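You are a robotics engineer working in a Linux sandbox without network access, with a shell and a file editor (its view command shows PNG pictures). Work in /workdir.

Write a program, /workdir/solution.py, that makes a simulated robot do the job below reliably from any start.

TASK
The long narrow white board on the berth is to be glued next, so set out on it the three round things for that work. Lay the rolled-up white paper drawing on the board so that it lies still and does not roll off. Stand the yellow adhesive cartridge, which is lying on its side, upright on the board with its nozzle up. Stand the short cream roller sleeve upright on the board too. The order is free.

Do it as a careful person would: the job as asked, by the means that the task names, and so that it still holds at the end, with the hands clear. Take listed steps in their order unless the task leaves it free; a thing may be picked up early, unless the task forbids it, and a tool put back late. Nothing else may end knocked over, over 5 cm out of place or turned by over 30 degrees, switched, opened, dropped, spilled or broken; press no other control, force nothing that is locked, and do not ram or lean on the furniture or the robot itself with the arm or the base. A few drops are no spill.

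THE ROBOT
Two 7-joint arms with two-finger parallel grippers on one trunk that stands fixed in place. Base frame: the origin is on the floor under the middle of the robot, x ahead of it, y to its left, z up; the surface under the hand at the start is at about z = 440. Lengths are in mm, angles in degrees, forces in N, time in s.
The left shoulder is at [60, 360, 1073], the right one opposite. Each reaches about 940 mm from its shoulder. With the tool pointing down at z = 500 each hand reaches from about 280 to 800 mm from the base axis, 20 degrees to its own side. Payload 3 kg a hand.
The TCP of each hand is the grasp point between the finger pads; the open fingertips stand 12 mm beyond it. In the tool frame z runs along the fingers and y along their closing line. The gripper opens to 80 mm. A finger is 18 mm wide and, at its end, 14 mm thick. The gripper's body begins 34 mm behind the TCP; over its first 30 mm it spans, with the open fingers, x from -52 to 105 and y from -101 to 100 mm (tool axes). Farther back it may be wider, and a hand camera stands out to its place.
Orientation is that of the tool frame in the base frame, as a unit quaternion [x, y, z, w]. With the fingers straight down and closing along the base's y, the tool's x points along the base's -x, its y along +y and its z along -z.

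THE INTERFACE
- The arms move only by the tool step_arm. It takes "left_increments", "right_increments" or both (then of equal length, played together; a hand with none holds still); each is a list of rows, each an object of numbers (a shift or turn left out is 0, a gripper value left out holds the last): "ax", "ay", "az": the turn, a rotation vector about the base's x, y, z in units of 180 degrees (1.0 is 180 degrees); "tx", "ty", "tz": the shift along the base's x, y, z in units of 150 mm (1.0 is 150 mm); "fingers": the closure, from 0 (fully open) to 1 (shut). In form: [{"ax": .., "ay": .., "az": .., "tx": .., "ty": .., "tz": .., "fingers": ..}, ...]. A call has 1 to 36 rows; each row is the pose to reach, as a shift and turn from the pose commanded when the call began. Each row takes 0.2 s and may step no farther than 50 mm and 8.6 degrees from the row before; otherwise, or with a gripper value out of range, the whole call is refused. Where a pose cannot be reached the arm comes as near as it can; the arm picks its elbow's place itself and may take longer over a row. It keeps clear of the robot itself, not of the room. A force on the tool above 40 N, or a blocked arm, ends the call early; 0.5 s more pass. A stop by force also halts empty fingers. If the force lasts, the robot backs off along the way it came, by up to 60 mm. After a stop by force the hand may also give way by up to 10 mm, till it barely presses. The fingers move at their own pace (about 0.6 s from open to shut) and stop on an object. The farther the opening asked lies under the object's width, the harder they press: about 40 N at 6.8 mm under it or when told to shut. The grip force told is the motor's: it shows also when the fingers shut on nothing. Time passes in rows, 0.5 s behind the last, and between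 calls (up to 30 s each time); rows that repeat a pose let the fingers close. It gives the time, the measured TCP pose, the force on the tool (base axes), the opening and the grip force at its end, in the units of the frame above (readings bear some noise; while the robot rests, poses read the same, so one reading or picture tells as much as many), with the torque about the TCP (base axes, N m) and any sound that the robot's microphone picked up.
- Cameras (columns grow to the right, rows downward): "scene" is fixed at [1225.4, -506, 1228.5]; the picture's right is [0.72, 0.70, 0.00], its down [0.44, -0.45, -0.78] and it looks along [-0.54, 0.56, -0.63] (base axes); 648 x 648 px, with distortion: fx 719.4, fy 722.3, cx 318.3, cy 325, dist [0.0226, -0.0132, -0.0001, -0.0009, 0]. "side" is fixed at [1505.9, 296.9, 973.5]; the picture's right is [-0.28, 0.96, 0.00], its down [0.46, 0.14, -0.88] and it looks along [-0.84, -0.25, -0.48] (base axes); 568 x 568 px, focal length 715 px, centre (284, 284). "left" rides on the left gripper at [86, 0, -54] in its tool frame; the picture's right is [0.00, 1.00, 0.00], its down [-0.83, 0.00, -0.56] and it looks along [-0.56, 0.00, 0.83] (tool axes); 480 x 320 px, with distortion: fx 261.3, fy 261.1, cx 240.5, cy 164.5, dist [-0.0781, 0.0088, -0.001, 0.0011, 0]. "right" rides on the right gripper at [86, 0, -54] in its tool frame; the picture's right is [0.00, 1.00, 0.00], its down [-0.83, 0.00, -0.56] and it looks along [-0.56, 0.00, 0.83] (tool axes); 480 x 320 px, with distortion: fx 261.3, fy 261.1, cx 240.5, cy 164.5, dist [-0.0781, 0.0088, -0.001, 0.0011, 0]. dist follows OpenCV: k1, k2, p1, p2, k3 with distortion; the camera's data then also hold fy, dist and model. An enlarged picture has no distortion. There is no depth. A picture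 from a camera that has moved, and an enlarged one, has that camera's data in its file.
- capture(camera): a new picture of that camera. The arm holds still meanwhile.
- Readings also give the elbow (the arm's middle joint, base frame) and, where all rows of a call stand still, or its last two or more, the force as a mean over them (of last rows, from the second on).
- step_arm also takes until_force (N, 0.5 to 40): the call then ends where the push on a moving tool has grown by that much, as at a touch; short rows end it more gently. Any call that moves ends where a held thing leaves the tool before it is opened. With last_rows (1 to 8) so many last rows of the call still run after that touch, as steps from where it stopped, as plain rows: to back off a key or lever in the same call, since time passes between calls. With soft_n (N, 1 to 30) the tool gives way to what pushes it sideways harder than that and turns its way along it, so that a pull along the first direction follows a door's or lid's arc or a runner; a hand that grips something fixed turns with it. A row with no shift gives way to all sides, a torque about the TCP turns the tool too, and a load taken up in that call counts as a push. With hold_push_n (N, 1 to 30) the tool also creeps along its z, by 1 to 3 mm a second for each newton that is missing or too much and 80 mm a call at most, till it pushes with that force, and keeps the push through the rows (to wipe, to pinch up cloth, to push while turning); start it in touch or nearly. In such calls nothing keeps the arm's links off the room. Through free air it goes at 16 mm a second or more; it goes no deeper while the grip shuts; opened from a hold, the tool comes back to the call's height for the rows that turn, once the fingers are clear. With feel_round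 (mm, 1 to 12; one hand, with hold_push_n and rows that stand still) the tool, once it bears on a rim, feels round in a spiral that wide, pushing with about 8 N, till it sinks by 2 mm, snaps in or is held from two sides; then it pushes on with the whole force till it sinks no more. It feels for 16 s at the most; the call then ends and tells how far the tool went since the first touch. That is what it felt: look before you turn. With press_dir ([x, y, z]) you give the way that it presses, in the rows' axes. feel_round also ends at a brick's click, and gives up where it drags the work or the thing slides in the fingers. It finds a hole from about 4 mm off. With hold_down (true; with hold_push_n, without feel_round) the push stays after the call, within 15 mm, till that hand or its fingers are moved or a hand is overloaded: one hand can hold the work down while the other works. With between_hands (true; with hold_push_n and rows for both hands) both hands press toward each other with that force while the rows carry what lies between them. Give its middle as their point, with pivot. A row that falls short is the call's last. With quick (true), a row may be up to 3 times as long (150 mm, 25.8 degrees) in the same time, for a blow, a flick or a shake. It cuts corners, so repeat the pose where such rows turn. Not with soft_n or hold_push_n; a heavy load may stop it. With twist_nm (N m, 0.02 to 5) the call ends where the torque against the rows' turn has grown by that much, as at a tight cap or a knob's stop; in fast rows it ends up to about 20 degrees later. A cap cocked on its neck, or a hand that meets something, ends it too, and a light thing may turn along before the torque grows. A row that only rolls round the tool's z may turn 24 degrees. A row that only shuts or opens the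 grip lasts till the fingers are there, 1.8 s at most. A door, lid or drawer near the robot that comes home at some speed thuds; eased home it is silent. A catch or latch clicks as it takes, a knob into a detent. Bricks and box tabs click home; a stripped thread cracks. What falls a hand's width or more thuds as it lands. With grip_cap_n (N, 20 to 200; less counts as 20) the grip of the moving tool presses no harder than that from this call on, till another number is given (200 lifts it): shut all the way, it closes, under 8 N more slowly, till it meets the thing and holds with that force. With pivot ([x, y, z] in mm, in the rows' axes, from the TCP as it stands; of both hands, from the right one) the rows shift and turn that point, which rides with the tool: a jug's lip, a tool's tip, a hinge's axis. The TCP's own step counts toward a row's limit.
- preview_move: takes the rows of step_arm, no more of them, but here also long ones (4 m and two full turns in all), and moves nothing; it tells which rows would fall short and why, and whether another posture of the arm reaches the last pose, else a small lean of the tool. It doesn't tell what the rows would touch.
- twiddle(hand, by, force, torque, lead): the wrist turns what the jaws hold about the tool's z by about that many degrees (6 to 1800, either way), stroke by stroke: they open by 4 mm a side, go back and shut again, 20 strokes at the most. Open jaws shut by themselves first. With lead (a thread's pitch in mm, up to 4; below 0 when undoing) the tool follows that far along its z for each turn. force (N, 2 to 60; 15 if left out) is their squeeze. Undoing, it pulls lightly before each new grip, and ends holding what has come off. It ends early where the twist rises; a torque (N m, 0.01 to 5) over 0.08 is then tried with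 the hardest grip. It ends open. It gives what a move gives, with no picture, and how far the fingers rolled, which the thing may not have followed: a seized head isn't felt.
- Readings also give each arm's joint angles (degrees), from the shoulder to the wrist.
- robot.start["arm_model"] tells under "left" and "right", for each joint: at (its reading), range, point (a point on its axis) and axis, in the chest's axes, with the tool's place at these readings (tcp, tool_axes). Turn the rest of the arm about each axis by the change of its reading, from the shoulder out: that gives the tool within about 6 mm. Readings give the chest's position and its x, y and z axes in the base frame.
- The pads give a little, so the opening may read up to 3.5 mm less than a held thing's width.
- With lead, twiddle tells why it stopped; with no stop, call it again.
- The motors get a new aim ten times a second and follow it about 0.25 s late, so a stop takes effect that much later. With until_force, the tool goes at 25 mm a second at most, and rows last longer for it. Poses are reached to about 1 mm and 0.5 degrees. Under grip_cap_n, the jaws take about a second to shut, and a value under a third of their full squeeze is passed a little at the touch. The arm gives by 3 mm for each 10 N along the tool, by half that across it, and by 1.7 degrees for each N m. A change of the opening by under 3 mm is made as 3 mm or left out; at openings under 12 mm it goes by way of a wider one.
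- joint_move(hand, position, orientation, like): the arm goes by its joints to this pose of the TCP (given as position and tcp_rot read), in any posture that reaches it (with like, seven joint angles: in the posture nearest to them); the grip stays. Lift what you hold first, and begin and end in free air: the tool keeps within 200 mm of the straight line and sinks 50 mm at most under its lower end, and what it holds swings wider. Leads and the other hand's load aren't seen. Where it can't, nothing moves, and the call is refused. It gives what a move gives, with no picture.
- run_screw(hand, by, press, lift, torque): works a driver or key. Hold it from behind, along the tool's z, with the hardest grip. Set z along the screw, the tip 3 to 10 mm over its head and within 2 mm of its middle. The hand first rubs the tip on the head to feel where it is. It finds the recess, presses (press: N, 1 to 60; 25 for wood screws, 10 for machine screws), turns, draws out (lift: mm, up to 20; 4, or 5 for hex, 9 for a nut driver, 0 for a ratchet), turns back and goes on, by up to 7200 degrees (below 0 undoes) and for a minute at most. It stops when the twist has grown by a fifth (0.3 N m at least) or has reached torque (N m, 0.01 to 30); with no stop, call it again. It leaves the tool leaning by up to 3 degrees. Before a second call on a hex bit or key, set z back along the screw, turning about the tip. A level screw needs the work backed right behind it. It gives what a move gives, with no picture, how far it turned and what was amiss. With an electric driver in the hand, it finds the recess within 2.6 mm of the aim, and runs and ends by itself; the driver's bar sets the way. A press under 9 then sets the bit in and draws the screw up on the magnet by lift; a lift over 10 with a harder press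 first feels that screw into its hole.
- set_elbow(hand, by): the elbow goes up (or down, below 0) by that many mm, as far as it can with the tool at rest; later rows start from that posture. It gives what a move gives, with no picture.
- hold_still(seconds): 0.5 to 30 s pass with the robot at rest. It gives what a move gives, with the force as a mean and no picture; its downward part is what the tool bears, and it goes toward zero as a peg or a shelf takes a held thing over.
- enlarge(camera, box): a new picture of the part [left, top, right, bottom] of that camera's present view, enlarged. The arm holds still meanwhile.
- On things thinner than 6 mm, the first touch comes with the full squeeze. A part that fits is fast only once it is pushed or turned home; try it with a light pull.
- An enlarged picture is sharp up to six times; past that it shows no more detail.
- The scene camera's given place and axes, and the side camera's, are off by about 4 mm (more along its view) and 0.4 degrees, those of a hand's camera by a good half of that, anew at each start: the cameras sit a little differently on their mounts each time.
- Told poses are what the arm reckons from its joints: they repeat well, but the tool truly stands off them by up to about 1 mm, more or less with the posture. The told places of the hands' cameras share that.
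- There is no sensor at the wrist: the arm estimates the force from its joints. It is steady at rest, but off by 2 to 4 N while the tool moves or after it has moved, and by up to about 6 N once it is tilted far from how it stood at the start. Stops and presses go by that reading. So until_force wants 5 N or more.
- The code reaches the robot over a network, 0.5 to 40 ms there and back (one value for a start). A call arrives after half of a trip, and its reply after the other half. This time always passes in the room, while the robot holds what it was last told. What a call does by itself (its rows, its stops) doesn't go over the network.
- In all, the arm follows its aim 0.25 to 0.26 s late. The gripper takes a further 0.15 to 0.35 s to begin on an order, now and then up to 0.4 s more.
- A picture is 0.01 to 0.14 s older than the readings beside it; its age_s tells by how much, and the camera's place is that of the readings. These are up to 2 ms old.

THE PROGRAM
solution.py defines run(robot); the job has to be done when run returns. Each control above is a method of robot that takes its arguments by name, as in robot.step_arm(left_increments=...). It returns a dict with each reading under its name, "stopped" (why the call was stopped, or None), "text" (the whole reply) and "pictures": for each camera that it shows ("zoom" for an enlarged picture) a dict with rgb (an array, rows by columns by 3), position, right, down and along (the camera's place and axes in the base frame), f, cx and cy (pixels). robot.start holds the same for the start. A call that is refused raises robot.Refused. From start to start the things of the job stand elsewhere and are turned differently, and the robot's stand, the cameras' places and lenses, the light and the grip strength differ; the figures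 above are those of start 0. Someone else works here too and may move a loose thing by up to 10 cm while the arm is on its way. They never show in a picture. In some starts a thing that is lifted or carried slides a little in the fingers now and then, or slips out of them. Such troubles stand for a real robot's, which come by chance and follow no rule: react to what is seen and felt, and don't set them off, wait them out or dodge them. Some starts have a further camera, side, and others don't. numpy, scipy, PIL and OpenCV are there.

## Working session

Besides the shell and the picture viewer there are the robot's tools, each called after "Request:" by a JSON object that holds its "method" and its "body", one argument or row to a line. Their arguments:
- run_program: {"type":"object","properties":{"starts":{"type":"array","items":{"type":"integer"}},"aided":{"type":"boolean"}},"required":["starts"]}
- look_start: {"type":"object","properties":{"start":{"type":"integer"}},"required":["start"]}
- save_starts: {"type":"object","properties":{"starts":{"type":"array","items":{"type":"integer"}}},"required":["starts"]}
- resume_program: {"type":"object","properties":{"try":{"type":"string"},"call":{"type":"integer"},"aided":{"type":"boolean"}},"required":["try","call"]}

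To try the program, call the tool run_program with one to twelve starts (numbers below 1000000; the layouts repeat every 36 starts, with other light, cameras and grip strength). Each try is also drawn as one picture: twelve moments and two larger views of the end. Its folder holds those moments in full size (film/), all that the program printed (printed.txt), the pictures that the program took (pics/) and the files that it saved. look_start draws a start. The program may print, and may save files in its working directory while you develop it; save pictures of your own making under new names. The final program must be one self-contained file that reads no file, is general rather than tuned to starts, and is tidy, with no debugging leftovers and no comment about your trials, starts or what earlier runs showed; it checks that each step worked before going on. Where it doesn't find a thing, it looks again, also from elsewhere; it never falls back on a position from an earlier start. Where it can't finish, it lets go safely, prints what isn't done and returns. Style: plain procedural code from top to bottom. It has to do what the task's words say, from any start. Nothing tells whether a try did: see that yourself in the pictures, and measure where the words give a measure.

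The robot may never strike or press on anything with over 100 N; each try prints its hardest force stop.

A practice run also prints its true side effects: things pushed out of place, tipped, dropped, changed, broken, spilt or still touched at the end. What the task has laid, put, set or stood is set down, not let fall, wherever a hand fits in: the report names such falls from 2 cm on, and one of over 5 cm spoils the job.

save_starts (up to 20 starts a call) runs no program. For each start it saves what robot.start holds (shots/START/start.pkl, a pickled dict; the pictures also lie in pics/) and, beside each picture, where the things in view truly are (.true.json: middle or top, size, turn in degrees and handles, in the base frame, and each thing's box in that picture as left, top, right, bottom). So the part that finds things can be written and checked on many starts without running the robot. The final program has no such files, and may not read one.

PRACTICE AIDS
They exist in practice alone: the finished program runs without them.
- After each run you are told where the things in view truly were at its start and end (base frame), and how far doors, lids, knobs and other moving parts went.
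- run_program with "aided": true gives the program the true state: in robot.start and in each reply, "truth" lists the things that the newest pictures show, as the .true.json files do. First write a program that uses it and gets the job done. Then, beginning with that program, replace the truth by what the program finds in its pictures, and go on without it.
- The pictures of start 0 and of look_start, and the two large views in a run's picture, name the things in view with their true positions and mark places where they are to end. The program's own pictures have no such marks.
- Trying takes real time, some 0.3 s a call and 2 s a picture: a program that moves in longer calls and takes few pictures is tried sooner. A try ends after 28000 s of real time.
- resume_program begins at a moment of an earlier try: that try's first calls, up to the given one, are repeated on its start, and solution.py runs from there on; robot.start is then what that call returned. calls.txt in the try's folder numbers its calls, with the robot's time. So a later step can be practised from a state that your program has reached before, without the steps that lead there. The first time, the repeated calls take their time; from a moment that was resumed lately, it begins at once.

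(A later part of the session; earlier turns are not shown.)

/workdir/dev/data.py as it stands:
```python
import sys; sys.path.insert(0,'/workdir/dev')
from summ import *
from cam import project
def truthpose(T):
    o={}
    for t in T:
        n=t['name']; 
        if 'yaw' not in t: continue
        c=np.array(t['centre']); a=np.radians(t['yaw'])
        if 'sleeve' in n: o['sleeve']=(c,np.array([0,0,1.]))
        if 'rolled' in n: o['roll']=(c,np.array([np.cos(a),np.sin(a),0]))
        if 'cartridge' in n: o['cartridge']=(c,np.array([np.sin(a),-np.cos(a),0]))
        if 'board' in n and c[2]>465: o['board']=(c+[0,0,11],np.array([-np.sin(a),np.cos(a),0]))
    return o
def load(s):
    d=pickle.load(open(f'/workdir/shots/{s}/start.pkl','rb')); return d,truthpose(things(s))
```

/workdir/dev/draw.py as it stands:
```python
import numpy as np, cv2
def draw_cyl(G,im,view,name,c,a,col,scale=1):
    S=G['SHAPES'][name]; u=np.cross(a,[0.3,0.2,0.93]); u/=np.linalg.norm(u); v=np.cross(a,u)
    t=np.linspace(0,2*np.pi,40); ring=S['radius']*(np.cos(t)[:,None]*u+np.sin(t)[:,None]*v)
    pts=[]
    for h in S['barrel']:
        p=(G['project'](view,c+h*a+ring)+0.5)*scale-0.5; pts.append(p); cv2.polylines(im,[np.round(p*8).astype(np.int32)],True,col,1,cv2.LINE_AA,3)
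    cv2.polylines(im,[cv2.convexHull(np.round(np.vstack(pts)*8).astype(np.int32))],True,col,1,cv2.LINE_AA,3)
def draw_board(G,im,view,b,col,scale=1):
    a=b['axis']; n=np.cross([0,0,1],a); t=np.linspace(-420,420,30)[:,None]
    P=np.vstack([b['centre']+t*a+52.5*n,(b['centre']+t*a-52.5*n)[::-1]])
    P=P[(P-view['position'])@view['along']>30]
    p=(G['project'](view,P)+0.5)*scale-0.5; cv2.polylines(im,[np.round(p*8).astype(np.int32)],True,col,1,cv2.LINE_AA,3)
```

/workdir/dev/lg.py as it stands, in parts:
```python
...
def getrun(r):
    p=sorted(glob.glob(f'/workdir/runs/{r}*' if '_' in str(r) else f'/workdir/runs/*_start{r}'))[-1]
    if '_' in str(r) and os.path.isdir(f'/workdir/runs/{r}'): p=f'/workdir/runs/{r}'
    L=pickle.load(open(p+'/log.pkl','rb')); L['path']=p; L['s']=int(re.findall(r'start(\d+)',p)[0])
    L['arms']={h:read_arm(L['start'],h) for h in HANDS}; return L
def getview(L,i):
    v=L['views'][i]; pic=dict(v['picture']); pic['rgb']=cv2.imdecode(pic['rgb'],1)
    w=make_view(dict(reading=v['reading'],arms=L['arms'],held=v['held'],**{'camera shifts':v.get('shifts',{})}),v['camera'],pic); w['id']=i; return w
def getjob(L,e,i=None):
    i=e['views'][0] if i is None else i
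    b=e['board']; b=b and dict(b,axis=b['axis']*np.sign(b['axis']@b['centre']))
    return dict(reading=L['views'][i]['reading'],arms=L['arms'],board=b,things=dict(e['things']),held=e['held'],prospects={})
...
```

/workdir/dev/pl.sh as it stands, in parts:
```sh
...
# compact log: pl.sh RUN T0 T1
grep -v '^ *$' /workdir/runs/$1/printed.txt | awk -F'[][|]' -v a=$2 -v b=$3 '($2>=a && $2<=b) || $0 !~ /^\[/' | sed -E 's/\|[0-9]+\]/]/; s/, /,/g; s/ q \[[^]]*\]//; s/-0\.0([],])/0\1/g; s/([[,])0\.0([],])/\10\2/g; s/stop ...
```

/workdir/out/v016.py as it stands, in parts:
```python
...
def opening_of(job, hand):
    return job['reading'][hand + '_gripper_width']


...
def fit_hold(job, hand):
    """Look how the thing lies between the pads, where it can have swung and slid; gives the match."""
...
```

View /workdir/runs/016_start53/film.png

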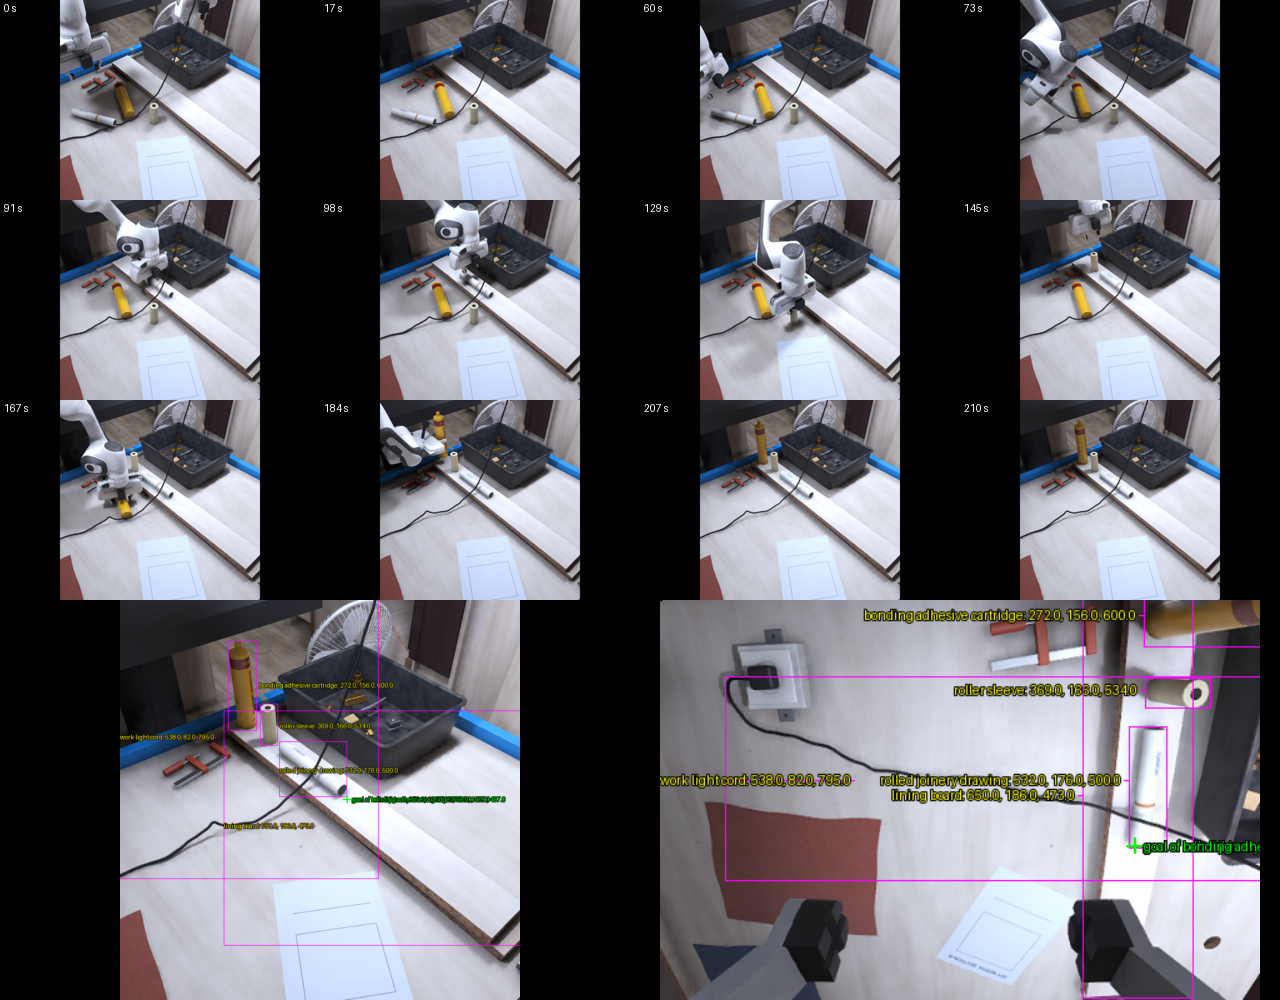

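```bash
cd /workdir && for r in 45 40 54; do echo == $r; grep -E "hold \[|STOP|stopped|nudged|shed|BOARD|LOST|kept|grasps|cord|w (29|30)\.[0-9] g [0-9] " runs/016_start$r/printed.txt | sed -E 's/\|[0-9]+\]/]/; s/, /,/g; s/ q \[[^]]*\]//; s/ z \[[^]]*\]//; s/stopped in row ([0-9]+) \((left|right) hand\)/STOP\1/; s/the force on the tool chang.*/force/; s/  +/ /g; s/(grasps [a-z]* \[\([^)]*\)).*/\1/' | cut -c1-110; done
cat > dev/t_hold.py <<'EOF'
import sys; sys.path.insert(0,'/workdir/dev')
import lg
from lg import *
for r in sys.argv[2:]:
    L=getrun(r); prev=None
    for e in L['events']:
        if e['kind']!='hold' or e['held']['name']!=sys.argv[1]: continue
        i=e['views'][0]; job=getjob(L,e); job['held']=L['views'][i]['held']; h0=job['held']; lg.take_views=lambda *a,**k:[getview(L,i)]
        m=lg.fit_hold(job,e['hand']); f=lambda h:f"{np.round(h['centre'],1)} {np.degrees(np.arctan2(h['axis'][0],h['axis'][2])):.0f}"
        print(r,i,'w',opening_of(job,e['hand']),f(h0),'->',f(job['held']),'m%.2f'%m)
EOF
python3 dev/t_hold.py sleeve 011_start0 011_start13 011_start43 | head -24
```

```text
== 45
[6] BOARD board_ [696,136,484] ax[1.0,0.07,0.0] m0.69
[6] cord [[485,-515,443],[655,-66,443],[618,162,613]] {}
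[29] BOARD board_ [696,136,484] ax[1.0,0.08,-0.0] m0.72
[29] BOARD board_ [696,136,484] ax[1.0,0.07,-0.0] m0.74
[29] cord [[487,-520,443],[659,-71,443],[622,160,610]] {'scene': [6,0,-2],'side': [-6,-4,4]}
[29] grasps roll [('r',6.94,[-79,0,16],[-0.0,-0.2,-1.0],[0.0,1.0,-0.2])
[69] send r 11 [273,-339,482] e13 w 54.0 g 0 F [0,0,2] STOP8: force
[76] send r 11 [273,-340,484] e15 w 54.0 g 0 F [0,0,2] STOP7: force
[83] send r 11 [273,-340,484] e15 w 54.0 g 0 F [0,0,1] STOP6: force
[90] send r 11 [273,-338,483] e15 w 54.0 g 0 F [-1,0,1] STOP7: force
[95] nudged
[97] grasps roll [('r',5.18,[-39,0,9],[-0.0,-0.2,-1.0],[0.0,1.0,-0.2])
[111] send r 11 [291,-336,482] e13 w 54.0 g 0 F [-1,-1,0] STOP7: force
[118] send r 11 [292,-336,481] e13 w 54.0 g 0 F [-1,-2,2] STOP8: force
[125] send r 11 [292,-337,485] e17 w 54.0 g 0 F [0,-1,1] STOP6: force
[132] send r 11 [292,-336,486] e17 w 54.0 g 0 F [-1,1,0] STOP5: force
[137] nudged
[139] grasps roll [('r',3.86,[-80,0,2],[-0.2,-0.0,-1.0],[0.0,-1.0,-0.0])
[153] send r 13 [313,-424,459] e1 w 54.0 g 0 F [-2,1,1] STOP13: force
[154] send r 1 [314,-424,459] e1 w 54.0 g 0 F [0,0,2] STOP1: force
[159] hold [24] m0.45 [-80.0,0.0,2.0] ang -90.0
[171] hold [25] m0.47 [-80.0,0.0,2.0] ang -90.0
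[178] send r 12 [487,121,503] e15 w 30.2 g 19 F [0,1,0] STOP8: force
[178] hold [28] m0.44 [-80.0,0.0,2.0] ang -90.0
[185] grasps sleeve [('r',0.23,[0,0,32],[-0.0,0.0,-1.0],[-1.0,0.0,0.0])
[206] send r 3 [737,-239,522] e0 w 29.7 g 3 F [0,0,2] 
[208] send r 6 [737,-239,561] e0 w 29.7 g 3 F [0,1,0] 
[208] hold [35] m0.84 [-4.8,0.0,45.6] ang 179.2
[216] send r 23 [413,114,620] e1 w 29.7 g 2 F [-1,0,1] 
[217] hold [36] m0.74 [-6.6,0.0,45.6] ang 178.9
[220] send r 4 [412,115,594] e1 w 29.7 g 3 F [-1,0,1] 
[222] send r 12 [411,115,566] e1 w 29.7 g 3 F [0,0,2] 
[232] grasps cartridge [('r',1.09,[-5,0,2],[0.0,-0.0,-1.0],[-0.9,0.3,-0.0])
[250] hold [45] m0.75 [-10.2,0.0,0.7] ang 86.1
[258] hold [46] m0.62 [-8.9,0.0,-0.3] ang 87.6
[263] send r 12 [317,108,603] e8 w 46.4 g 42 F [0,0,-3] STOP11: force
[263] hold [49] m0.60 [-9.2,0.0,-0.6] ang 87.2
== 40
[5] BOARD board_ [656,135,484] ax[1.0,0.07,-0.0] m0.63
[5] cord [[420,-568,443],[618,-131,443],[575,113,591]] {}
[28] BOARD board_ [646,134,484] ax[1.0,0.07,-0.0] m0.70
[28] BOARD board_ [646,133,484] ax[1.0,0.07,-0.0] m0.71
[28] cord [[433,-549,443],[615,-104,443],[581,135,600]] {'scene': [5,-1,-5],'side': [1,0,-1]}
[28] grasps roll [('r',0.77,[-20,0,2],[0.0,-0.2,-1.0],[-0.9,0.3,-0.1])
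[78] shed 0.00
[78] hold [12] m0.53 [-19.8,0.0,0.5] ang 88.0
[88] hold [13] m0.51 [-32.6,0.0,5.7] ang 97.5
[94] send r 12 [484,122,499] e12 w 30.4 g 17 F [0,-1,0] STOP9: force
[94] hold [16] m0.57 [-31.3,0.0,6.1] ang 95.9
[101] grasps sleeve [('r',0.81,[0,0,32],[-0.0,0.0,-1.0],[-1.0,0.0,0.0])
[122] send r 3 [682,-180,522] e0 w 28.4 g 5 F [-1,-3,-2] STOP3: the held thing left the tool; the commanded po
[124] hold [23] m0.87 [-8.0,0.0,52.8] ang 178.4
[136] hold [24] m0.73 [-12.2,0.0,46.7] ang 173.1
[143] hold [27] m0.73 [-11.3,0.0,40.3] ang 173.8
[149] send r 12 [351,114,566] e5 w 28.4 g 3 F [-2,-1,-1] STOP12: force
[149] hold [30] m0.71 [-11.4,0.0,40.5] ang 173.8
[156] grasps cartridge [('r',3.56,[-5,0,2],[0.0,-0.0,-1.0],[-0.9,0.3,-0.0])
[174] hold [37] m0.70 [-8.8,0.0,0.9] ang 84.1
[186] hold [38] m0.65 [-9.8,0.0,-0.3] ang 83.4
[192] send r 12 [268,106,602] e6 w 46.5 g 30 F [-2,0,-6] STOP12: force
[192] hold [41] m0.67 [-12.8,0.0,-0.3] ang 80.7
== 54
[5] BOARD board_ [699,135,484] ax[1.0,0.07,0.0] m0.68
[5] cord [[468,-527,443],[687,-100,443],[644,131,608]] {}
[29] BOARD board_ [700,135,484] ax[1.0,0.07,0.0] m0.75
[29] BOARD board_ [701,135,484] ax[1.0,0.07,0.0] m0.75
[29] cord [[477,-538,443],[688,-107,443],[643,129,602]] {'scene': [2,0,-3],'side': [2,1,0]}
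[29] grasps roll [('r',0.57,[-40,0,2],[0.0,-0.1,-1.0],[-0.2,1.0,-0.1])
[79] shed 0.13
[79] hold [12] m0.50 [-37.3,0.0,0.7] ang -91.9
[90] hold [13] m0.48 [-37.3,0.0,0.7] ang -91.9
[96] send r 11 [544,125,503] e15 w 30.4 g 18 F [0,-1,0] STOP7: force
[96] hold [16] m0.49 [-37.3,0.0,0.7] ang -91.9
[104] grasps sleeve [('r',0.77,[10,0,30],[0.3,-0.0,-0.9],[-0.9,0.0,-0.3])
[121] send r 3 [733,-46,523] e0 w 23.5 g 13 F [1,0,0] STOP3: the held thing left the tool; the commanded pose 
[132] grasps sleeve [('r',0.71,[10,0,30],[0.3,0.1,-0.9],[-0.9,-0.2,-0.3])
[147] send r 3 [733,-45,522] e1 w 23.7 g 14 F [0,-1,1] STOP3: the held thing left the tool; the commanded pose
[149] send r 6 [732,-45,562] e1 w 29.4 g 3 F [-1,-1,-1] 
[157] grasps sleeve [('r',0.72,[10,0,30],[0.3,0.1,-0.9],[-0.9,-0.2,-0.3])
[175] send r 3 [732,-43,522] e1 w 28.8 g 4 F [0,0,1] STOP3: the held thing left the tool; the commanded pose i
[177] hold [35] m0.82 [9.6,0.0,37.2] ang -162.5
[183] hold [36] m0.78 [8.5,0.0,37.6] ang -162.4
[188] send r 12 [419,114,566] e7 w 28.5 g 3 F [0,-1,-1] STOP11: force
[188] hold [39] m0.78 [8.2,0.0,43.4] ang -162.4
[195] grasps cartridge [('r',1.38,[3,0,2],[-0.0,0.0,-1.0],[-1.0,0.3,0.0])
[212] hold [46] m0.73 [2.2,0.0,1.0] ang 91.1
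[224] hold [47] m0.75 [-1.0,0.0,3.9] ang 90.6
[229] send r 12 [322,105,594] e7 w 47.4 g 32 F [-1,2,-6] STOP11: force
[229] hold [50] m0.74 [-1.2,0.0,4.2] ang 90.8
011_start0 21 w 21.1 [-0.  0. 32.] 180 -> [-5.8  0.  42.5] -180 m0.83
011_start0 22 w 21.1 [-43.9   0.   54.6] 143 -> [-18.9   0.   46.4] 161 m0.62
011_start0 23 w 21.1 [-56.1   0.   68.2] 143 -> [-19.9   0.   88.2] 169 m0.58
011_start0 24 w 21.1 [-60.7   0.   69.9] 141 -> [-20.1   0.   88.6] 169 m0.58
011_start0 25 w 21.1 [-58.1   0.   69.5] 142 -> [-19.7   0.   88.1] 169 m0.57
011_start0 26 w 21.1 [-58.9   0.   69.9] 142 -> [-20.4   0.   89.1] 169 m0.59
011_start13 21 w 21.7 [15.  0. 28.] -150 -> [14.8  0.  34. ] -152 m0.82
011_start13 22 w 21.7 [-31.1   0.   50.3] -175 -> [10.3  0.  48.4] -144 m0.74
011_start13 23 w 21.7 [-26.5   0.   52. ] -169 -> [10.3  0.  37.1] -140 m0.83
011_start13 24 w 21.7 [-25.3   0.   52.6] -168 -> [11.1  0.  36.5] -142 m0.83
011_start13 25 w 21.7 [-26.    0.   53.5] -165 -> [10.3  0.  38.1] -138 m0.83
011_start13 32 w 17.7 [-30.   0.   2.] 90 -> [-22.1   0.    3.2] 85 m0.62
011_start13 33 w 16.1 [-26.    0.    7.1] 90 -> [-33.8   0.    9. ] 95 m0.56
011_start13 34 w 16.1 [-37.8   0.    6.9] 82 -> [-37.1   0.   13.2] 92 m0.60
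011_start43 21 w 21.2 [-0.  0. 32.] 180 -> [-5.5  0.  54.9] 179 m0.84
011_start43 22 w 21.2 [-42.4   0.   58.8] 147 -> [-9.6  0.  69.6] 175 m0.74
011_start43 23 w 21.2 [-47.9   0.   60.2] 143 -> [-11.2   0.   78.4] 173 m0.72
011_start43 24 w 21.2 [-46.3   0.   61.7] 146 -> [-9.7  0.  70.5] 175 m0.73
011_start43 25 w 21.2 [-47.7   0.   62.3] 145 -> [-12.    0.   77.6] 174 m0.73
011_start43 26 w 21.2 [-48.6   0.   60.5] 144 -> [-10.9   0.   73.8] 175 m0.72
011_start43 33 w 21.2 [-30.   0.   2.] 90 -> [-32.    0.    3.9] 89 m0.70
011_start43 34 w 20.8 [-30.   0.   4.] 86 -> [-40.4   0.    3.1] 86 m0.66
011_start43 35 w 20.8 [-30.   0.   4.] 86 -> [-38.9   0.    1. ] 86 m0.60
```

```bash
cd /workdir && cat build.sh && wc -l src/* && cat src/a_base.py
```

```text
#!/bin/sh
cd /workdir
cat src/a_base.py src/b_see.py src/c_room.py src/d_plan.py src/e_act.py > out/final.py
if [ "$1" = final ]; then cp out/final.py solution.py; else cat out/final.py dev/hook.py > solution.py; fi
python3 -m py_compile solution.py && wc -l out/final.py
  160 src/a_base.py
  367 src/b_see.py
  180 src/c_room.py
  280 src/d_plan.py
  464 src/e_act.py
 1451 total
"""Set out the paper roll, the roller sleeve and the adhesive cartridge on the white board.

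The board, the things and what is in the way are found by fitting their shapes to the
pictures. Each pick and place is planned with a model of the arms, and each thing is set
down by touch and looked at afterwards. Lengths are in mm, angles in radians unless named.
"""
import cv2
import numpy as np
from scipy import ndimage
from scipy.spatial.transform import Rotation

HANDS = ('right', 'left')
UP = np.array([0.0, 0.0, 1.0])
BERTH_Z, RAIL_HEIGHT = 440.0, 60.0
BOARD_LENGTH, BOARD_WIDTH, BOARD_THICKNESS = 840.0, 105.0, 22.0
BOARD_Z = BERTH_Z + 2 * BOARD_THICKNESS          # the board lies on a second one

# The things as cylinders, in the order of work: the lowest first, the tallest last.
# The cartridge's axis points to its nozzle, the roll's to the side of its rubber band.
SHAPES = {
    'roll': dict(radius=16.0, half=105.0, barrel=(-105.0, 105.0), band=22.0, stands=False),
    'sleeve': dict(radius=18.0, half=50.0, barrel=(-50.0, 50.0), stands=True),
    'cartridge': dict(radius=24.0, half=116.0, barrel=(-116.0, 99.0), band=(62.0, 89.0), stands=True),
}
SQUEEZE = dict(roll=20, sleeve=20, cartridge=40)                           # N
SHUT_TO = dict(roll=0.0, sleeve=29.0, cartridge=0.0)                       # the sleeve is foam and squashes
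HELD_WIDTH = dict(roll=(25, 36), sleeve=(22, 39), cartridge=(41, 52))


# ---------------------------------------------------------------- small helpers

def unit(v):
    return v / np.maximum(np.linalg.norm(v, axis=-1, keepdims=True), 1e-9)


def dot(a, b):
    return np.sum(a * b, axis=-1)


def ramp(x, zero, one):
    return np.clip((x - zero) / (one - zero), 0.0, 1.0)


def lack(value, wanted):
    """Squared share by which a value stays under the wanted one."""
    return np.maximum(0.0, 1.0 - value / wanted) ** 2


def direction(yaw, pitch=0.0):
    yaw, pitch = np.broadcast_arrays(yaw, pitch)
    return np.stack([np.cos(yaw) * np.cos(pitch), np.sin(yaw) * np.cos(pitch), np.sin(pitch)], axis=-1)


def turn(vector):
    return Rotation.from_rotvec(vector).as_matrix()


def turn_between(start, end):
    return Rotation.from_matrix(end @ np.swapaxes(start, -1, -2)).as_rotvec()


def tool_frame(yaw_deg, lean_deg):
    """The tool pointing down, leaned toward its camera's side and then turned about the vertical."""
    return Rotation.from_euler('ZY', [yaw_deg, lean_deg], degrees=True).as_matrix() @ np.diag([-1.0, 1.0, -1.0])


def minimise(cost, guess, spread, rounds=8, count=120):
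    """Cross-entropy search; cost takes many parameter rows at once."""
    random = np.random.default_rng(0)
    best = mean = np.array(guess, float)
    spread = np.array(spread, float)
    for _ in range(rounds):
        trials = np.vstack([best, mean, mean + spread * random.standard_normal((count, len(mean)))])
        values = cost(trials)
        elite = trials[np.argsort(values)[:count // 8]]
        best, mean, spread = elite[0], elite.mean(axis=0), 0.3 * spread + 0.8 * elite.std(axis=0)
    return best, values.min()


# ---------------------------------------------------------------- model of the arms

# Balls (x, y, z, radius in the tool frame) that cover the gripper, its camera and the flange.
PALM_BALLS = np.array(
    [(x, y, -46, 12) for x in (-15, 15) for y in (-90, -60, -30, 0, 30, 60, 90)]
    + [(0, y, -75, 32) for y in (-70, -25, 25, 70)]
    + [(-36, 0, -52, 17), (86, 0, -54, 20), (55, 0, -82, 12), (-5, -50, -122, 35), (-5, 50, -122, 35),
       (0, 0, -128, 48), (0, 0, -170, 48), (0, 0, -215, 52)], float)


def finger_balls(opening):
    return np.array([(x, side * (opening / 2 + y), z, radius) for side in (-1, 1)
                     for x, y, z, radius in ((-3, 7, 5, 7), (3, 7, 5, 7), (0, 10, -11, 10), (0, 13, -26, 13))], float)


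def read_arm(start, hand):
    model = start['arm_model'][hand]
    origin, axes = np.array(start['chest position']), np.array(start['chest axes'])
    return dict(hand=hand, at=np.radians(model['at']), range=np.radians(model['range']),
                point=origin + np.array(model['point']) @ axes, axis=unit(np.array(model['axis']) @ axes),
                tcp=origin + np.array(model['tcp']) @ axes,
                tool=Rotation.from_matrix((np.array(model['tool_axes']) @ axes).T).as_matrix())


def forward(arm, joints):
    """Tool places, tool frames, joint points and joint axes for rows of joint angles."""
    frame, shift = np.eye(3)[None], np.zeros((len(joints), 3))
    points, axes = np.empty((2, len(joints), 7, 3))
    for i in range(7):
        points[:, i], axes[:, i] = frame @ arm['point'][i] + shift, frame @ arm['axis'][i]
        cross = np.cross(np.eye(3), arm['axis'][i])
        angle = (joints[:, i] - arm['at'][i])[:, None, None]
        frame = frame @ (np.eye(3) + np.sin(angle) * cross + (1 - np.cos(angle)) * (cross @ cross))
        shift = points[:, i] - frame @ arm['point'][i]
    return frame @ arm['tcp'] + shift, frame @ arm['tool'], points, axes


def joint_step(arm, joints, place, frame, wish=0.0):
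    """The least joint motion toward the poses, as the robot makes it, plus what it can of a wished one."""
    tcp, tool, points, axes = forward(arm, joints)
    slopes = np.concatenate([np.cross(axes, tcp[:, None] - points) / 300, axes], axis=2)
    error = np.concatenate([(place - tcp) / 300, turn_between(tool, frame)], axis=1)
    size = np.linalg.norm(error, axis=1, keepdims=True)
    wish = wish + np.zeros_like(joints)
    rest = error / np.maximum(1.0, size / 0.4) - np.einsum('nji,nj->ni', slopes, wish)
    square = np.swapaxes(slopes, 1, 2) @ slopes + (1e-4 + 0.05 * size[:, :, None] ** 2) * np.eye(6)
    return joints + wish + (slopes @ np.linalg.solve(square, rest[:, :, None]))[:, :, 0], 300 * size[:, 0]


def arm_balls(arm, joints):
    """Balls that cover wrist and forearm, for rows of joint angles."""
    _, _, points, axes = forward(arm, joints)
    elbow, wrist = points[:, 3], points[:, 5]
    centres = [wrist + 30 * axes[:, 5], wrist - 30 * axes[:, 5]]
    centres += [wrist + share * (elbow - wrist) for share in (0.2, 0.4, 0.6, 0.8, 1.0)]
    return np.stack(centres, axis=1), np.array([58.0, 58.0, 72.0, 66.0, 66.0, 66.0, 75.0])


def place_balls(balls, place, frame):
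    return place[..., None, :] + balls[:, :3] @ np.swapaxes(frame, -1, -2)


def pose_of(job, hand):
    reading = job['reading']
    return np.array(reading[hand + '_position']), Rotation.from_quat(reading[hand + '_tcp_rot']).as_matrix()


def joints_of(job, hand):
    return np.radians(job['reading'][hand + '_joint angles'])


def opening_of(job, hand):
    return job['reading'][hand + '_gripper_width']


def whole_arm_balls(job, hand):
    balls = np.vstack([PALM_BALLS, finger_balls(opening_of(job, hand))])
    centres, radii = arm_balls(job['arms'][hand], joints_of(job, hand)[None])
    return np.vstack([place_balls(balls, *pose_of(job, hand)), centres[0]]), np.r_[balls[:, 3], radii]
```

```bash
cd /workdir && cat src/e_act.py
```

```text
# ---------------------------------------------------------------- moving

LOOKOUT = dict(left=np.array([380.0, 300.0, 830.0]), right=np.array([420.0, -120.0, 820.0]))
REST = dict(left=np.array([370.0, 330.0, 1000.0]), right=np.array([420.0, -140.0, 950.0]))


def send(job, hand, places, frames, opening=None, **options):
    """One call of step_arm through these poses; True if nothing stopped it."""
    place, frame = pose_of(job, hand)
    steps = np.hstack([(places - place) / 150, turn_between(frame, frames) / np.pi])
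    fingers = {} if opening is None else {'fingers': float(1 - opening / 80)}
    rows = [dict(zip(('tx', 'ty', 'tz', 'ax', 'ay', 'az'), map(float, step)), **fingers) for step in steps]
    try:
        job['reading'] = job['robot'].step_arm(**{hand + '_increments': rows}, **options)
    except job['robot'].Refused:
        return False
    return not job['reading']['stopped']


def follow(job, hand, places, frames, pace=30.0, **options):
    """Go from the present pose through these ones in rows of a given length; True on arrival."""
    place, frame = pose_of(job, hand)
    places, frames = np.vstack([place, places]), np.concatenate([frame[None], frames])
    turns = turn_between(frames[:-1], frames[1:])
    efforts = np.maximum(np.linalg.norm(np.diff(places, axis=0), axis=1) / pace,
                         np.degrees(np.linalg.norm(turns, axis=1)) / min(pace / 4, 7.0)) + 1e-6
    marks = np.r_[0, np.cumsum(efforts)]
    times = np.linspace(0, marks[-1], int(marks[-1]) + 2)[1:]
    leg = np.clip(np.searchsorted(marks, times) - 1, 0, len(turns) - 1)
    share = ((times - marks[leg]) / efforts[leg])[:, None]
    places, frames = places[leg] + share * (places[leg + 1] - places[leg]), turn(share * turns[leg]) @ frames[leg]
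    for part in np.array_split(np.arange(len(times)), len(times) // 25 + 1):
        if not send(job, hand, places[part], frames[part], **options):
            return False
        place, frame = pose_of(job, hand)
        if (np.linalg.norm(place - places[part[-1]]) > 8
                or np.linalg.norm(turn_between(frame, frames[part[-1]])) > np.radians(3)):
            return False
    return True


def move(job, hand, place, frame, pace=20.0, **options):
    return follow(job, hand, place[None], frame[None], pace, **options)


def shift(job, hand, by, pace=20.0, **options):
    place, frame = pose_of(job, hand)
    return move(job, hand, place + by, frame, pace, **options)


def set_fingers(job, hand, opening, **options):
    place, frame = pose_of(job, hand)
    send(job, hand, np.tile(place, (3, 1)), np.tile(frame, (3, 1, 1)), opening, **options)


def wait(job, seconds):
    job['reading'] = job['robot'].hold_still(seconds=seconds)


def travel(job, goals, **options):
    """Go by the best route to the hover of one of these goals; gives that goal, or None."""
    best = None
    for goal in goals:
        if best is None or goal['cost'] + 1.2 < best[0]:
            places, frames, cost = plan_route(job, goal)
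            if cost < 8 and (best is None or goal['cost'] + cost < best[0]):
                best = goal['cost'] + cost, goal, places, frames
    if best is None:
        return None
    _, goal, places, frames = best
    return goal if follow(job, goal['hand'], places[1:], frames[1:], 22.0 if job['held'] else 32.0, **options) else None


def park(job, hand):
    if np.linalg.norm(pose_of(job, hand)[0] - REST[hand]) > 20:
        travel(job, [dict(hand=hand, place=REST[hand], frame=tool_frame(0, 12), hover=0.0, cost=0.0)])


# ---------------------------------------------------------------- looking

def take_views(job, *hands, fixed=True):
    """New pictures from these hands' cameras and from the fixed ones."""
    cameras = [camera for camera in job['robot'].start['pictures'] if camera not in HANDS and fixed]
    return [make_view(job, camera, job['robot'].capture(camera=camera)['pictures'][camera])
            for camera in [*hands, *cameras]]


def look_at(job, point):
    """Aim a hand's camera at a point, from over the known part of the berth; gives the new views."""
    anchors = [pose['centre'] for pose in job['things'].values()] + [board_end(job), job['board']['centre']]
    frames = np.array([tool_frame(yaw, lean) for yaw in range(-90, 91, 30) for lean in range(-15, 46, 15)])
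    goals = []
    for hand in HANDS:
        spots = [np.r_[(LOOKOUT[hand] + share * (anchor - LOOKOUT[hand]))[:2], height]
                 for anchor in anchors for share in (0.0, 0.4, 0.8) for height in (760, 820)]
        places, turned = np.repeat(spots, len(frames), axis=0), np.tile(frames, (len(spots), 1, 1))
        sight = point - places - turned @ [86, 0, -54]
        cost = (8 * (1 - dot(unit(sight), turned @ unit(np.array([-0.42, 0, 0.9]))))
                + (np.linalg.norm(sight, axis=1) / 500) ** 2
                + 0.1 * np.linalg.norm(turn_between(tool_frame(0, 10), turned), axis=1))
        near = np.argsort(cost)[:200]
        cost = cost[near] + pose_cost(job, hand, places[near], turned[near], [0.0])
        best = near[np.argmin(cost)]
        goals.append(dict(hand=hand, place=places[best], frame=turned[best], hover=0.0, cost=cost.min()))
    goal = min(goals, key=lambda goal: goal['cost'])
    park(job, HANDS[goal['hand'] == 'right'])
    travel(job, [goal])
    return take_views(job, goal['hand'], fixed=False)


def board_end(job):
    """A point of the board close to its end at the robot."""
    return job['board']['centre'] - 0.45 * BOARD_LENGTH * job['board']['axis']


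def locate(job, name, views):
    """Bring what is known of a thing up to date with new views; gives its pose if they show it.

    It is likeliest where it was. If it should show there but doesn't, it is marked as lost.
    """
    known, found = job['things'].get(name), search(job, views, name)
    if known:
        found.append(refine(job, views, name, known['standing'], known['row']))

    def merit(pose):
        if not known:
            return pose['match']
        stayed = not known['lost'] and not has_moved(known, pose, 20)
        return pose['match'] + 0.1 * stayed - 0.1 * ramp(np.linalg.norm(pose['centre'] - known['centre']), 150, 300)

    best = max(found, key=merit, default=None)
    if best is None or merit(best) < SURE:
        if known and match(views, name, known['centre'][None], known['axis'][None], prior=0.8)[0] < 0.5:
            job['things'][name] = dict(known, lost=True)
        return None
    row = best['row']
    if name == 'sleeve' and known and not best['standing']:      # its ends look alike; the top fell outward
        if dot(best['axis'], best['centre'] - known['centre'] if known['standing'] else known['axis']) < 0:
            row = row * [1, 1, 1, -1] + [0, 0, np.pi, 0]
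    job['things'][name] = refine(job, views, name, best['standing'], row, 3.0)
    return job['things'][name]


def locate_board(job, views):
    """Find the board, or find it anew if it fits these views clearly better elsewhere; True if so."""
    known, least = job.get('board'), 0.45
    if known:
        least = max(least, match(views, 'board', known['centre'][None], known['axis'][None])[0] + 0.08)
    found = [pose for pose in search(job, views, 'board') if pose['match'] > least]
    if found:
        job['board'] = max(found, key=lambda pose: pose['match'])
    return bool(found)


def is_known(job, name):
    return name in job['things'] and not job['things'][name]['lost']


def has_moved(before, after, limit):
    slant = np.linalg.norm(np.cross(before['axis'], after['axis']))
    return max(np.linalg.norm(after['centre'] - before['centre']), slant * SHAPES[after['name']]['half']) > limit


def take_stock(job, views):
    """Fit the board and the things afresh to these views; False if they show no board."""
    earlier = job.pop('board', None)
    if not locate_board(job, views):
        job['board'] = earlier
        return False
    job['things'] = {}
    for name in SHAPES:
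        locate(job, name, views)
    return True


def survey(job):
    """Draw the hands back, find everything roughly, and then look closer; False if there is no board."""
    views = [make_view(job, hand, job['robot'].start['pictures'][hand]) for hand in HANDS]
    for lean in (5, 30, -20):
        for hand in reversed(HANDS):
            move(job, hand, LOOKOUT[hand], tool_frame(0, lean + 15 * (hand == 'right')), 25.0)
        views += take_views(job, *HANDS)
        if take_stock(job, views):
            break
    else:
        return False
    map_room(job, views[2:])
    views = [view for view in views[2:] if view['camera'] in HANDS] + look_at(job, board_end(job))
    if job['things']:
        views += look_at(job, np.mean([pose['centre'] for pose in job['things'].values()], axis=0))
    fixed = take_views(job)
    take_stock(job, views + fixed)
    for view in fixed:
        job['camera shifts'][view['camera']] = camera_shift(job, view)
        view['position'] += job['camera shifts'][view['camera']]
    take_stock(job, views + fixed)
    map_room(job, views + fixed)
    return True


def look_for(job, name):
    """Look for a thing round the place where it was last, further and further off, until it shows."""
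    board, views = job['board'], take_views(job, *HANDS)
    near = job['things'][name]['centre'] if name in job['things'] else (board_end(job) + board['centre']) / 2
    across = np.cross(UP, board['axis'])
    for along, side in ((0, 0), (0, -1), (0, 1), (-1, -0.5), (1, -0.5), (-1, -1.5), (1, -1.5), (1, 1)):
        if locate(job, name, views):
            return True
        views += look_at(job, np.r_[(near + 220 * (along * board['axis'] + side * across))[:2], BERTH_Z])
    return locate(job, name, views) is not None


def is_set_out(job, name):
    pose, shape = job['things'].get(name), SHAPES[name]
    if not is_known(job, name) or pose['standing'] != shape['stands']:
        return False
    ends = pose['centre'] + np.outer([-1, 1], pose['axis']) * shape['half'] * (not shape['stands'])
    along, across = on_board(job['board'], ends)
    return bool(np.abs(along).max() < BOARD_LENGTH / 2 - shape['radius'] * shape['stands']
                and np.abs(across).max() < BOARD_WIDTH / 2 - shape['radius'])


def fit_hold(job, hand):
    """Look how the thing lies between the pads, where it can have swung and slid; gives the match."""
    hold, (place, frame), views = job['held'], pose_of(job, hand), take_views(job, hand, fixed=False)
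    views[0]['f'] *= min(1.0, (opening_of(job, hand) + 2) / (2 * SHAPES[hold['name']]['radius']))     # foam is flattened

    def holds(rows):
        swung = turn(rows[:, :1] * [0, 1, 0])
        axes = swung @ hold['axis']
        return swung @ hold['centre'] + rows[:, 1:2] * axes + rows[:, 2:3] * np.cross([0, 1, 0], axes), axes

    def agreement(rows, fine=None):
        centres, axes = holds(rows)
        centres = centres + rows[:, 3:] * [0, 1, 0]
        return match(views, hold['name'], place + centres @ frame.T, axes @ frame.T, fine)

    row = np.zeros(4)
    for fine, spread in ((None, [0.2, 12, 4, 1.5]), (3.0, [0.06, 4, 3, 1.5]), (1.2, [0.03, 2, 1.5, 0.7])):
        row, _ = minimise(lambda rows: np.abs(rows) @ [0.2, 0.002, 0.006, 0.004] - agreement(rows, fine), row, spread)
    value = agreement(row[None])[0]
    if value > 0.5:
        centres, axes = holds(row[None])
        job['held'] = dict(name=hold['name'], centre=centres[0], axis=axes[0])
    return value


# ---------------------------------------------------------------- picking up and setting down

def still_holds(job, hand):
    least, most = HELD_WIDTH[job['held']['name']]
    if job['reading'][hand + '_grip_force'] < 3:
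        wait(job, 0.8)
    return least < opening_of(job, hand) < most and job['reading'][hand + '_grip_force'] >= 3


def held_pose(job, hand):
    place, frame = pose_of(job, hand)
    return place + frame @ job['held']['centre'], frame @ job['held']['axis']


def let_go(job, hand, lost):
    """Note where the thing is left, open by a little so that it settles, open further and draw the hand back."""
    name, (centre, axis) = job['held']['name'], held_pose(job, hand)
    row = np.r_[centre[:2], np.arctan2(axis[1], axis[0]), 0.0]
    job['things'][name] = dict(resting_pose(job, name, SHAPES[name]['stands'] and axis[2] > 0.9, row), lost=lost)
    job['held'] = None
    if not lost:
        set_fingers(job, hand, 2 * SHAPES[name]['radius'] + 4)
    set_fingers(job, hand, max(open_for(name), min(opening_of(job, hand) + 6, 80)))
    shift(job, hand, -RETREAT * pose_of(job, hand)[1][:, 2], 12.0)


def close_in(job, goals):
    """Bring the open hand up to a thing, looking at it twice on the way; gives the goal as corrected, or None."""
    hand, name = goals[0]['hand'], goals[0]['hold']['name']
    park(job, HANDS[hand == 'right'])
    goal = travel(job, [goal for goal in goals if goal['hand'] == hand], opening=open_for(name))
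    if goal is None:
        job['failed grasps'].append((goals[0]['place'], goals[0]['frame']))
        return None
    hold, place, frame = goal['hold'], goal['place'], goal['frame']
    for back, limit in ((130, 22), (60, 12)):
        expected = job['things'][name]
        if back < 130:
            move(job, hand, place - back * frame[:, 2], frame, 12.0)
        pose = locate(job, name, take_views(job, hand, fixed=False)) or job['things'][name]
        if pose['lost'] or pose['standing'] != expected['standing'] or has_moved(expected, pose, limit):
            job['failed grasps'] += [(place, frame)] * pose['lost']
            shift(job, hand, (back - 130) * frame[:, 2])
            return None
        hold = dict(hold, axis=hold['axis'] * np.sign(dot(pose['axis'], frame @ hold['axis'])))
        place, frame = aligned(hold, pose['centre'], pose['axis'], frame)
    return dict(goal, hold=hold, place=place, frame=frame)


def pick_up(job, grasps):
    """Take a thing by one of these grasps; gives the hand that holds it, or None."""
    grasp = close_in(job, grasps)
    if grasp is None:
        return None
    hand, place, frame, name = grasp['hand'], grasp['place'], grasp['frame'], grasp['hold']['name']
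    if not follow(job, hand, place - np.outer([50, 0], frame[:, 2]), np.array([frame, frame]), 5.0, until_force=7):
        move(job, hand, place, frame, 5.0, until_force=5)
    if np.linalg.norm(pose_of(job, hand)[0] - place) < 6:
        set_fingers(job, hand, SHUT_TO[name], grip_cap_n=SQUEEZE[name])
        job['held'] = grasp['hold']
        if still_holds(job, hand):
            del job['things'][name]
            return hand
        job['held'] = None
        set_fingers(job, hand, max(open_for(name), min(opening_of(job, hand) + 6, 80)))
    job['failed grasps'].append((place, frame))
    move(job, hand, place - 110 * frame[:, 2], frame, 12.0)
    return None


def nudge(job, name):
    """Roll a lying thing out of a tight place: stroke over its top till the fingertips drop behind it, then push."""
    pose, radius = job['things'][name], SHAPES[name]['radius']
    across = unit(np.cross(UP, pose['axis']))
    beside = pose['centre'] + np.outer([-1, 1], across)[:, None] * np.array([[30], [60], [90]])
    room = np.minimum.reduce([grid_gap(job['clutter grid'], beside), ground_gap(job['board'], beside + 12 * UP)]
                             + [thing_gap(other, beside) for other in job['things'].values() if other is not pose])
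    way = across * np.sign(room[1].sum() - room[0].sum() + 1e-6)
    lean = turn(np.radians(20) * np.cross(UP, way))
    place, goals = pose['centre'] + lean @ ((radius + 12) * UP - 6 * way), []
    for hand in HANDS:
        for frame in lean @ axis_frames(-UP, np.array([pose['axis'], -pose['axis']])):
            hover = -130 * frame[:, 2]
            goals.append(dict(hand=hand, place=place, frame=frame, hover=hover,
                              cost=pose_cost(job, hand, place[None], frame[None], [hover, 90 * way, 0.0], name)[0],
                              hold=dict(name=name, centre=(pose['centre'] - place) @ frame, axis=pose['axis'] @ frame)))
    goals = sorted((goal for goal in goals if goal['cost'] < 8), key=lambda goal: goal['cost'])
    goal = goals and close_in(job, goals)
    if not goal:
        return
    hand, place, frame = goal['hand'], goal['place'], goal['frame']
    for _ in range(4):
        move(job, hand, place + 10 * UP, frame, 5.0, until_force=7)
        move(job, hand, place - radius * UP, frame, 2.5, until_force=5)
        behind = pose_of(job, hand)[0][2] < place[2] - 8
        shift(job, hand, 90 * way if behind else 14 * (way + lean @ way), 3.0, until_force=20)
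        shift(job, hand, (60 if behind else 14) * UP, 8.0)
        if behind:
            break
    shift(job, hand, -RETREAT * frame[:, 2])


def shed_cord(job, hand, toward):
    """Tip down the roll's end that lay at the cord and draw the roll up along itself, so that the cord slides off."""
    (place, frame), (centre, axis) = pose_of(job, hand), held_pose(job, hand)
    axis = axis * np.sign(dot(axis, toward))
    end, shares, ways = centre + SHAPES['roll']['half'] * axis, np.linspace(0, 1, 7)[1:, None], []
    for yaw in np.radians([0, 30, -30, 60, -60]):
        for rise in (0, 50):
            turns = turn(shares * yaw * UP) @ turn(shares * (1.1 + np.arcsin(axis[2])) * np.cross(UP, toward))
            places = end + shares * (rise * UP - 45 * toward) + turns @ (place - end)
            places, frames = np.vstack([places, places[-1] - 60 * turns[-1] @ axis]), turns[[*range(6), 5]] @ frame
            cost = pose_cost(job, hand, places, frames, [0.0], 'roll').max()
            ways.append((cost + 0.4 * abs(yaw) + rise / 150, places, frames))
    cost, places, frames = min(ways, key=lambda way: way[0])
    if cost < 8:
        follow(job, hand, places, frames, 12.0)
        wait(job, 1.0)
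    return cost


def touch_down(job, hand, place, frame):
    """Lower the held thing until it bears, at about the given pose; True if it does."""
    for _ in range(3):
        before = pose_of(job, hand)[0][2]
        if move(job, hand, place - 14 * UP, frame, 2.5, until_force=5) or not still_holds(job, hand):
            return False
        height = pose_of(job, hand)[0][2]
        if height < place[2] + 2 or before - height < 1.5:
            break
    return True


def put_down(job, hand):
    """Carry the held thing to the board and lower it there by touch; True once it rests as it should."""
    goal = None
    for _ in range(7):
        if not still_holds(job, hand):
            return False
        fit_hold(job, hand)
        if goal:
            place, frame = aligned(job['held'], goal['centre'], goal['axis'], goal['frame'])
            change = max(np.linalg.norm(place - goal['place']), 90 * np.linalg.norm(turn_between(frame, goal['frame'])))
        if not goal or change > 18 or locate_board(job, take_views(job)):
            goals = choose_placings(job, hand)
            if not goals:
                return False
            goal = travel(job, goals)
            continue
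        way_in = place + np.array([goal['hover'], goal['hover'] * [1, 1, 0] + 14 * UP, 14 * UP])
        if follow(job, hand, way_in[1:], np.array([frame] * 2), 8.0) and touch_down(job, hand, place, frame):
            fit_hold(job, hand)
            centre, axis = held_pose(job, hand)
            if dot(axis, goal['axis']) > np.cos(np.radians(5)) and centre[2] < goal['centre'][2] + 10:
                return True
        if still_holds(job, hand):
            follow(job, hand, way_in[::-1], np.array([frame] * 3), 8.0)
    return False


def set_out(job, name, attempt):
    """One attempt at a thing; afterwards the hand is empty and the things have been looked at."""
    grasps = choose_grasps(job, name)
    if not job['things'][name]['standing'] and (not grasps or grasps[0]['hemmed_in'] and attempt % 3):
        nudge(job, name)
        return check_things(job)
    hand = grasps and pick_up(job, grasps)
    if not hand:
        return check_things(job)
    centre, axis = held_pose(job, hand)
    toward = caught_end(job, dict(name=name, centre=centre, axis=axis))
    shift(job, hand, LIFT * UP, 8.0)
    if toward.any() and still_holds(job, hand):
        shed_cord(job, hand, toward)
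    rests = put_down(job, hand)
    if not rests and still_holds(job, hand):
        rests = not shift(job, hand, -250 * UP, 5.0, until_force=7) and still_holds(job, hand)
    let_go(job, hand, lost=not rests)
    return check_things(job)


def check_things(job):
    """Let things come to rest, then see where the board and each of them is."""
    wait(job, 1.5)
    views = take_views(job, *HANDS)
    locate_board(job, views)
    for name in SHAPES:
        locate(job, name, views)


def run(robot):
    job = {'robot': robot, 'reading': robot.start, 'arms': {hand: read_arm(robot.start, hand) for hand in HANDS},
           'held': None, 'things': {}, 'prospects': {}, 'failed grasps': [], 'camera shifts': {}}
    if not survey(job):
        print('Not done: the board was not found, so nothing is set out.')
        return
    for name in job['things']:
        weigh_up(job, name)
    attempts, checked = dict.fromkeys(SHAPES, 0), False
    while True:
        waiting = [name for name in SHAPES if not is_set_out(job, name) and attempts[name] < 10]
        if waiting:
            name, checked = waiting[0], False
            attempts[name] += 1
            if not (is_known(job, name) or look_for(job, name)):
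                attempts[name] += 4
            elif not is_set_out(job, name):
                set_out(job, name, attempts[name])
        elif checked:
            break
        else:
            for hand in HANDS:
                park(job, hand)
            check_things(job)
            checked = True
    missing = [name for name in SHAPES if not is_set_out(job, name)]
    print('Not done: ' + ', '.join(missing) + ' not set out on the board.' if missing else 'All three are set out.')
```

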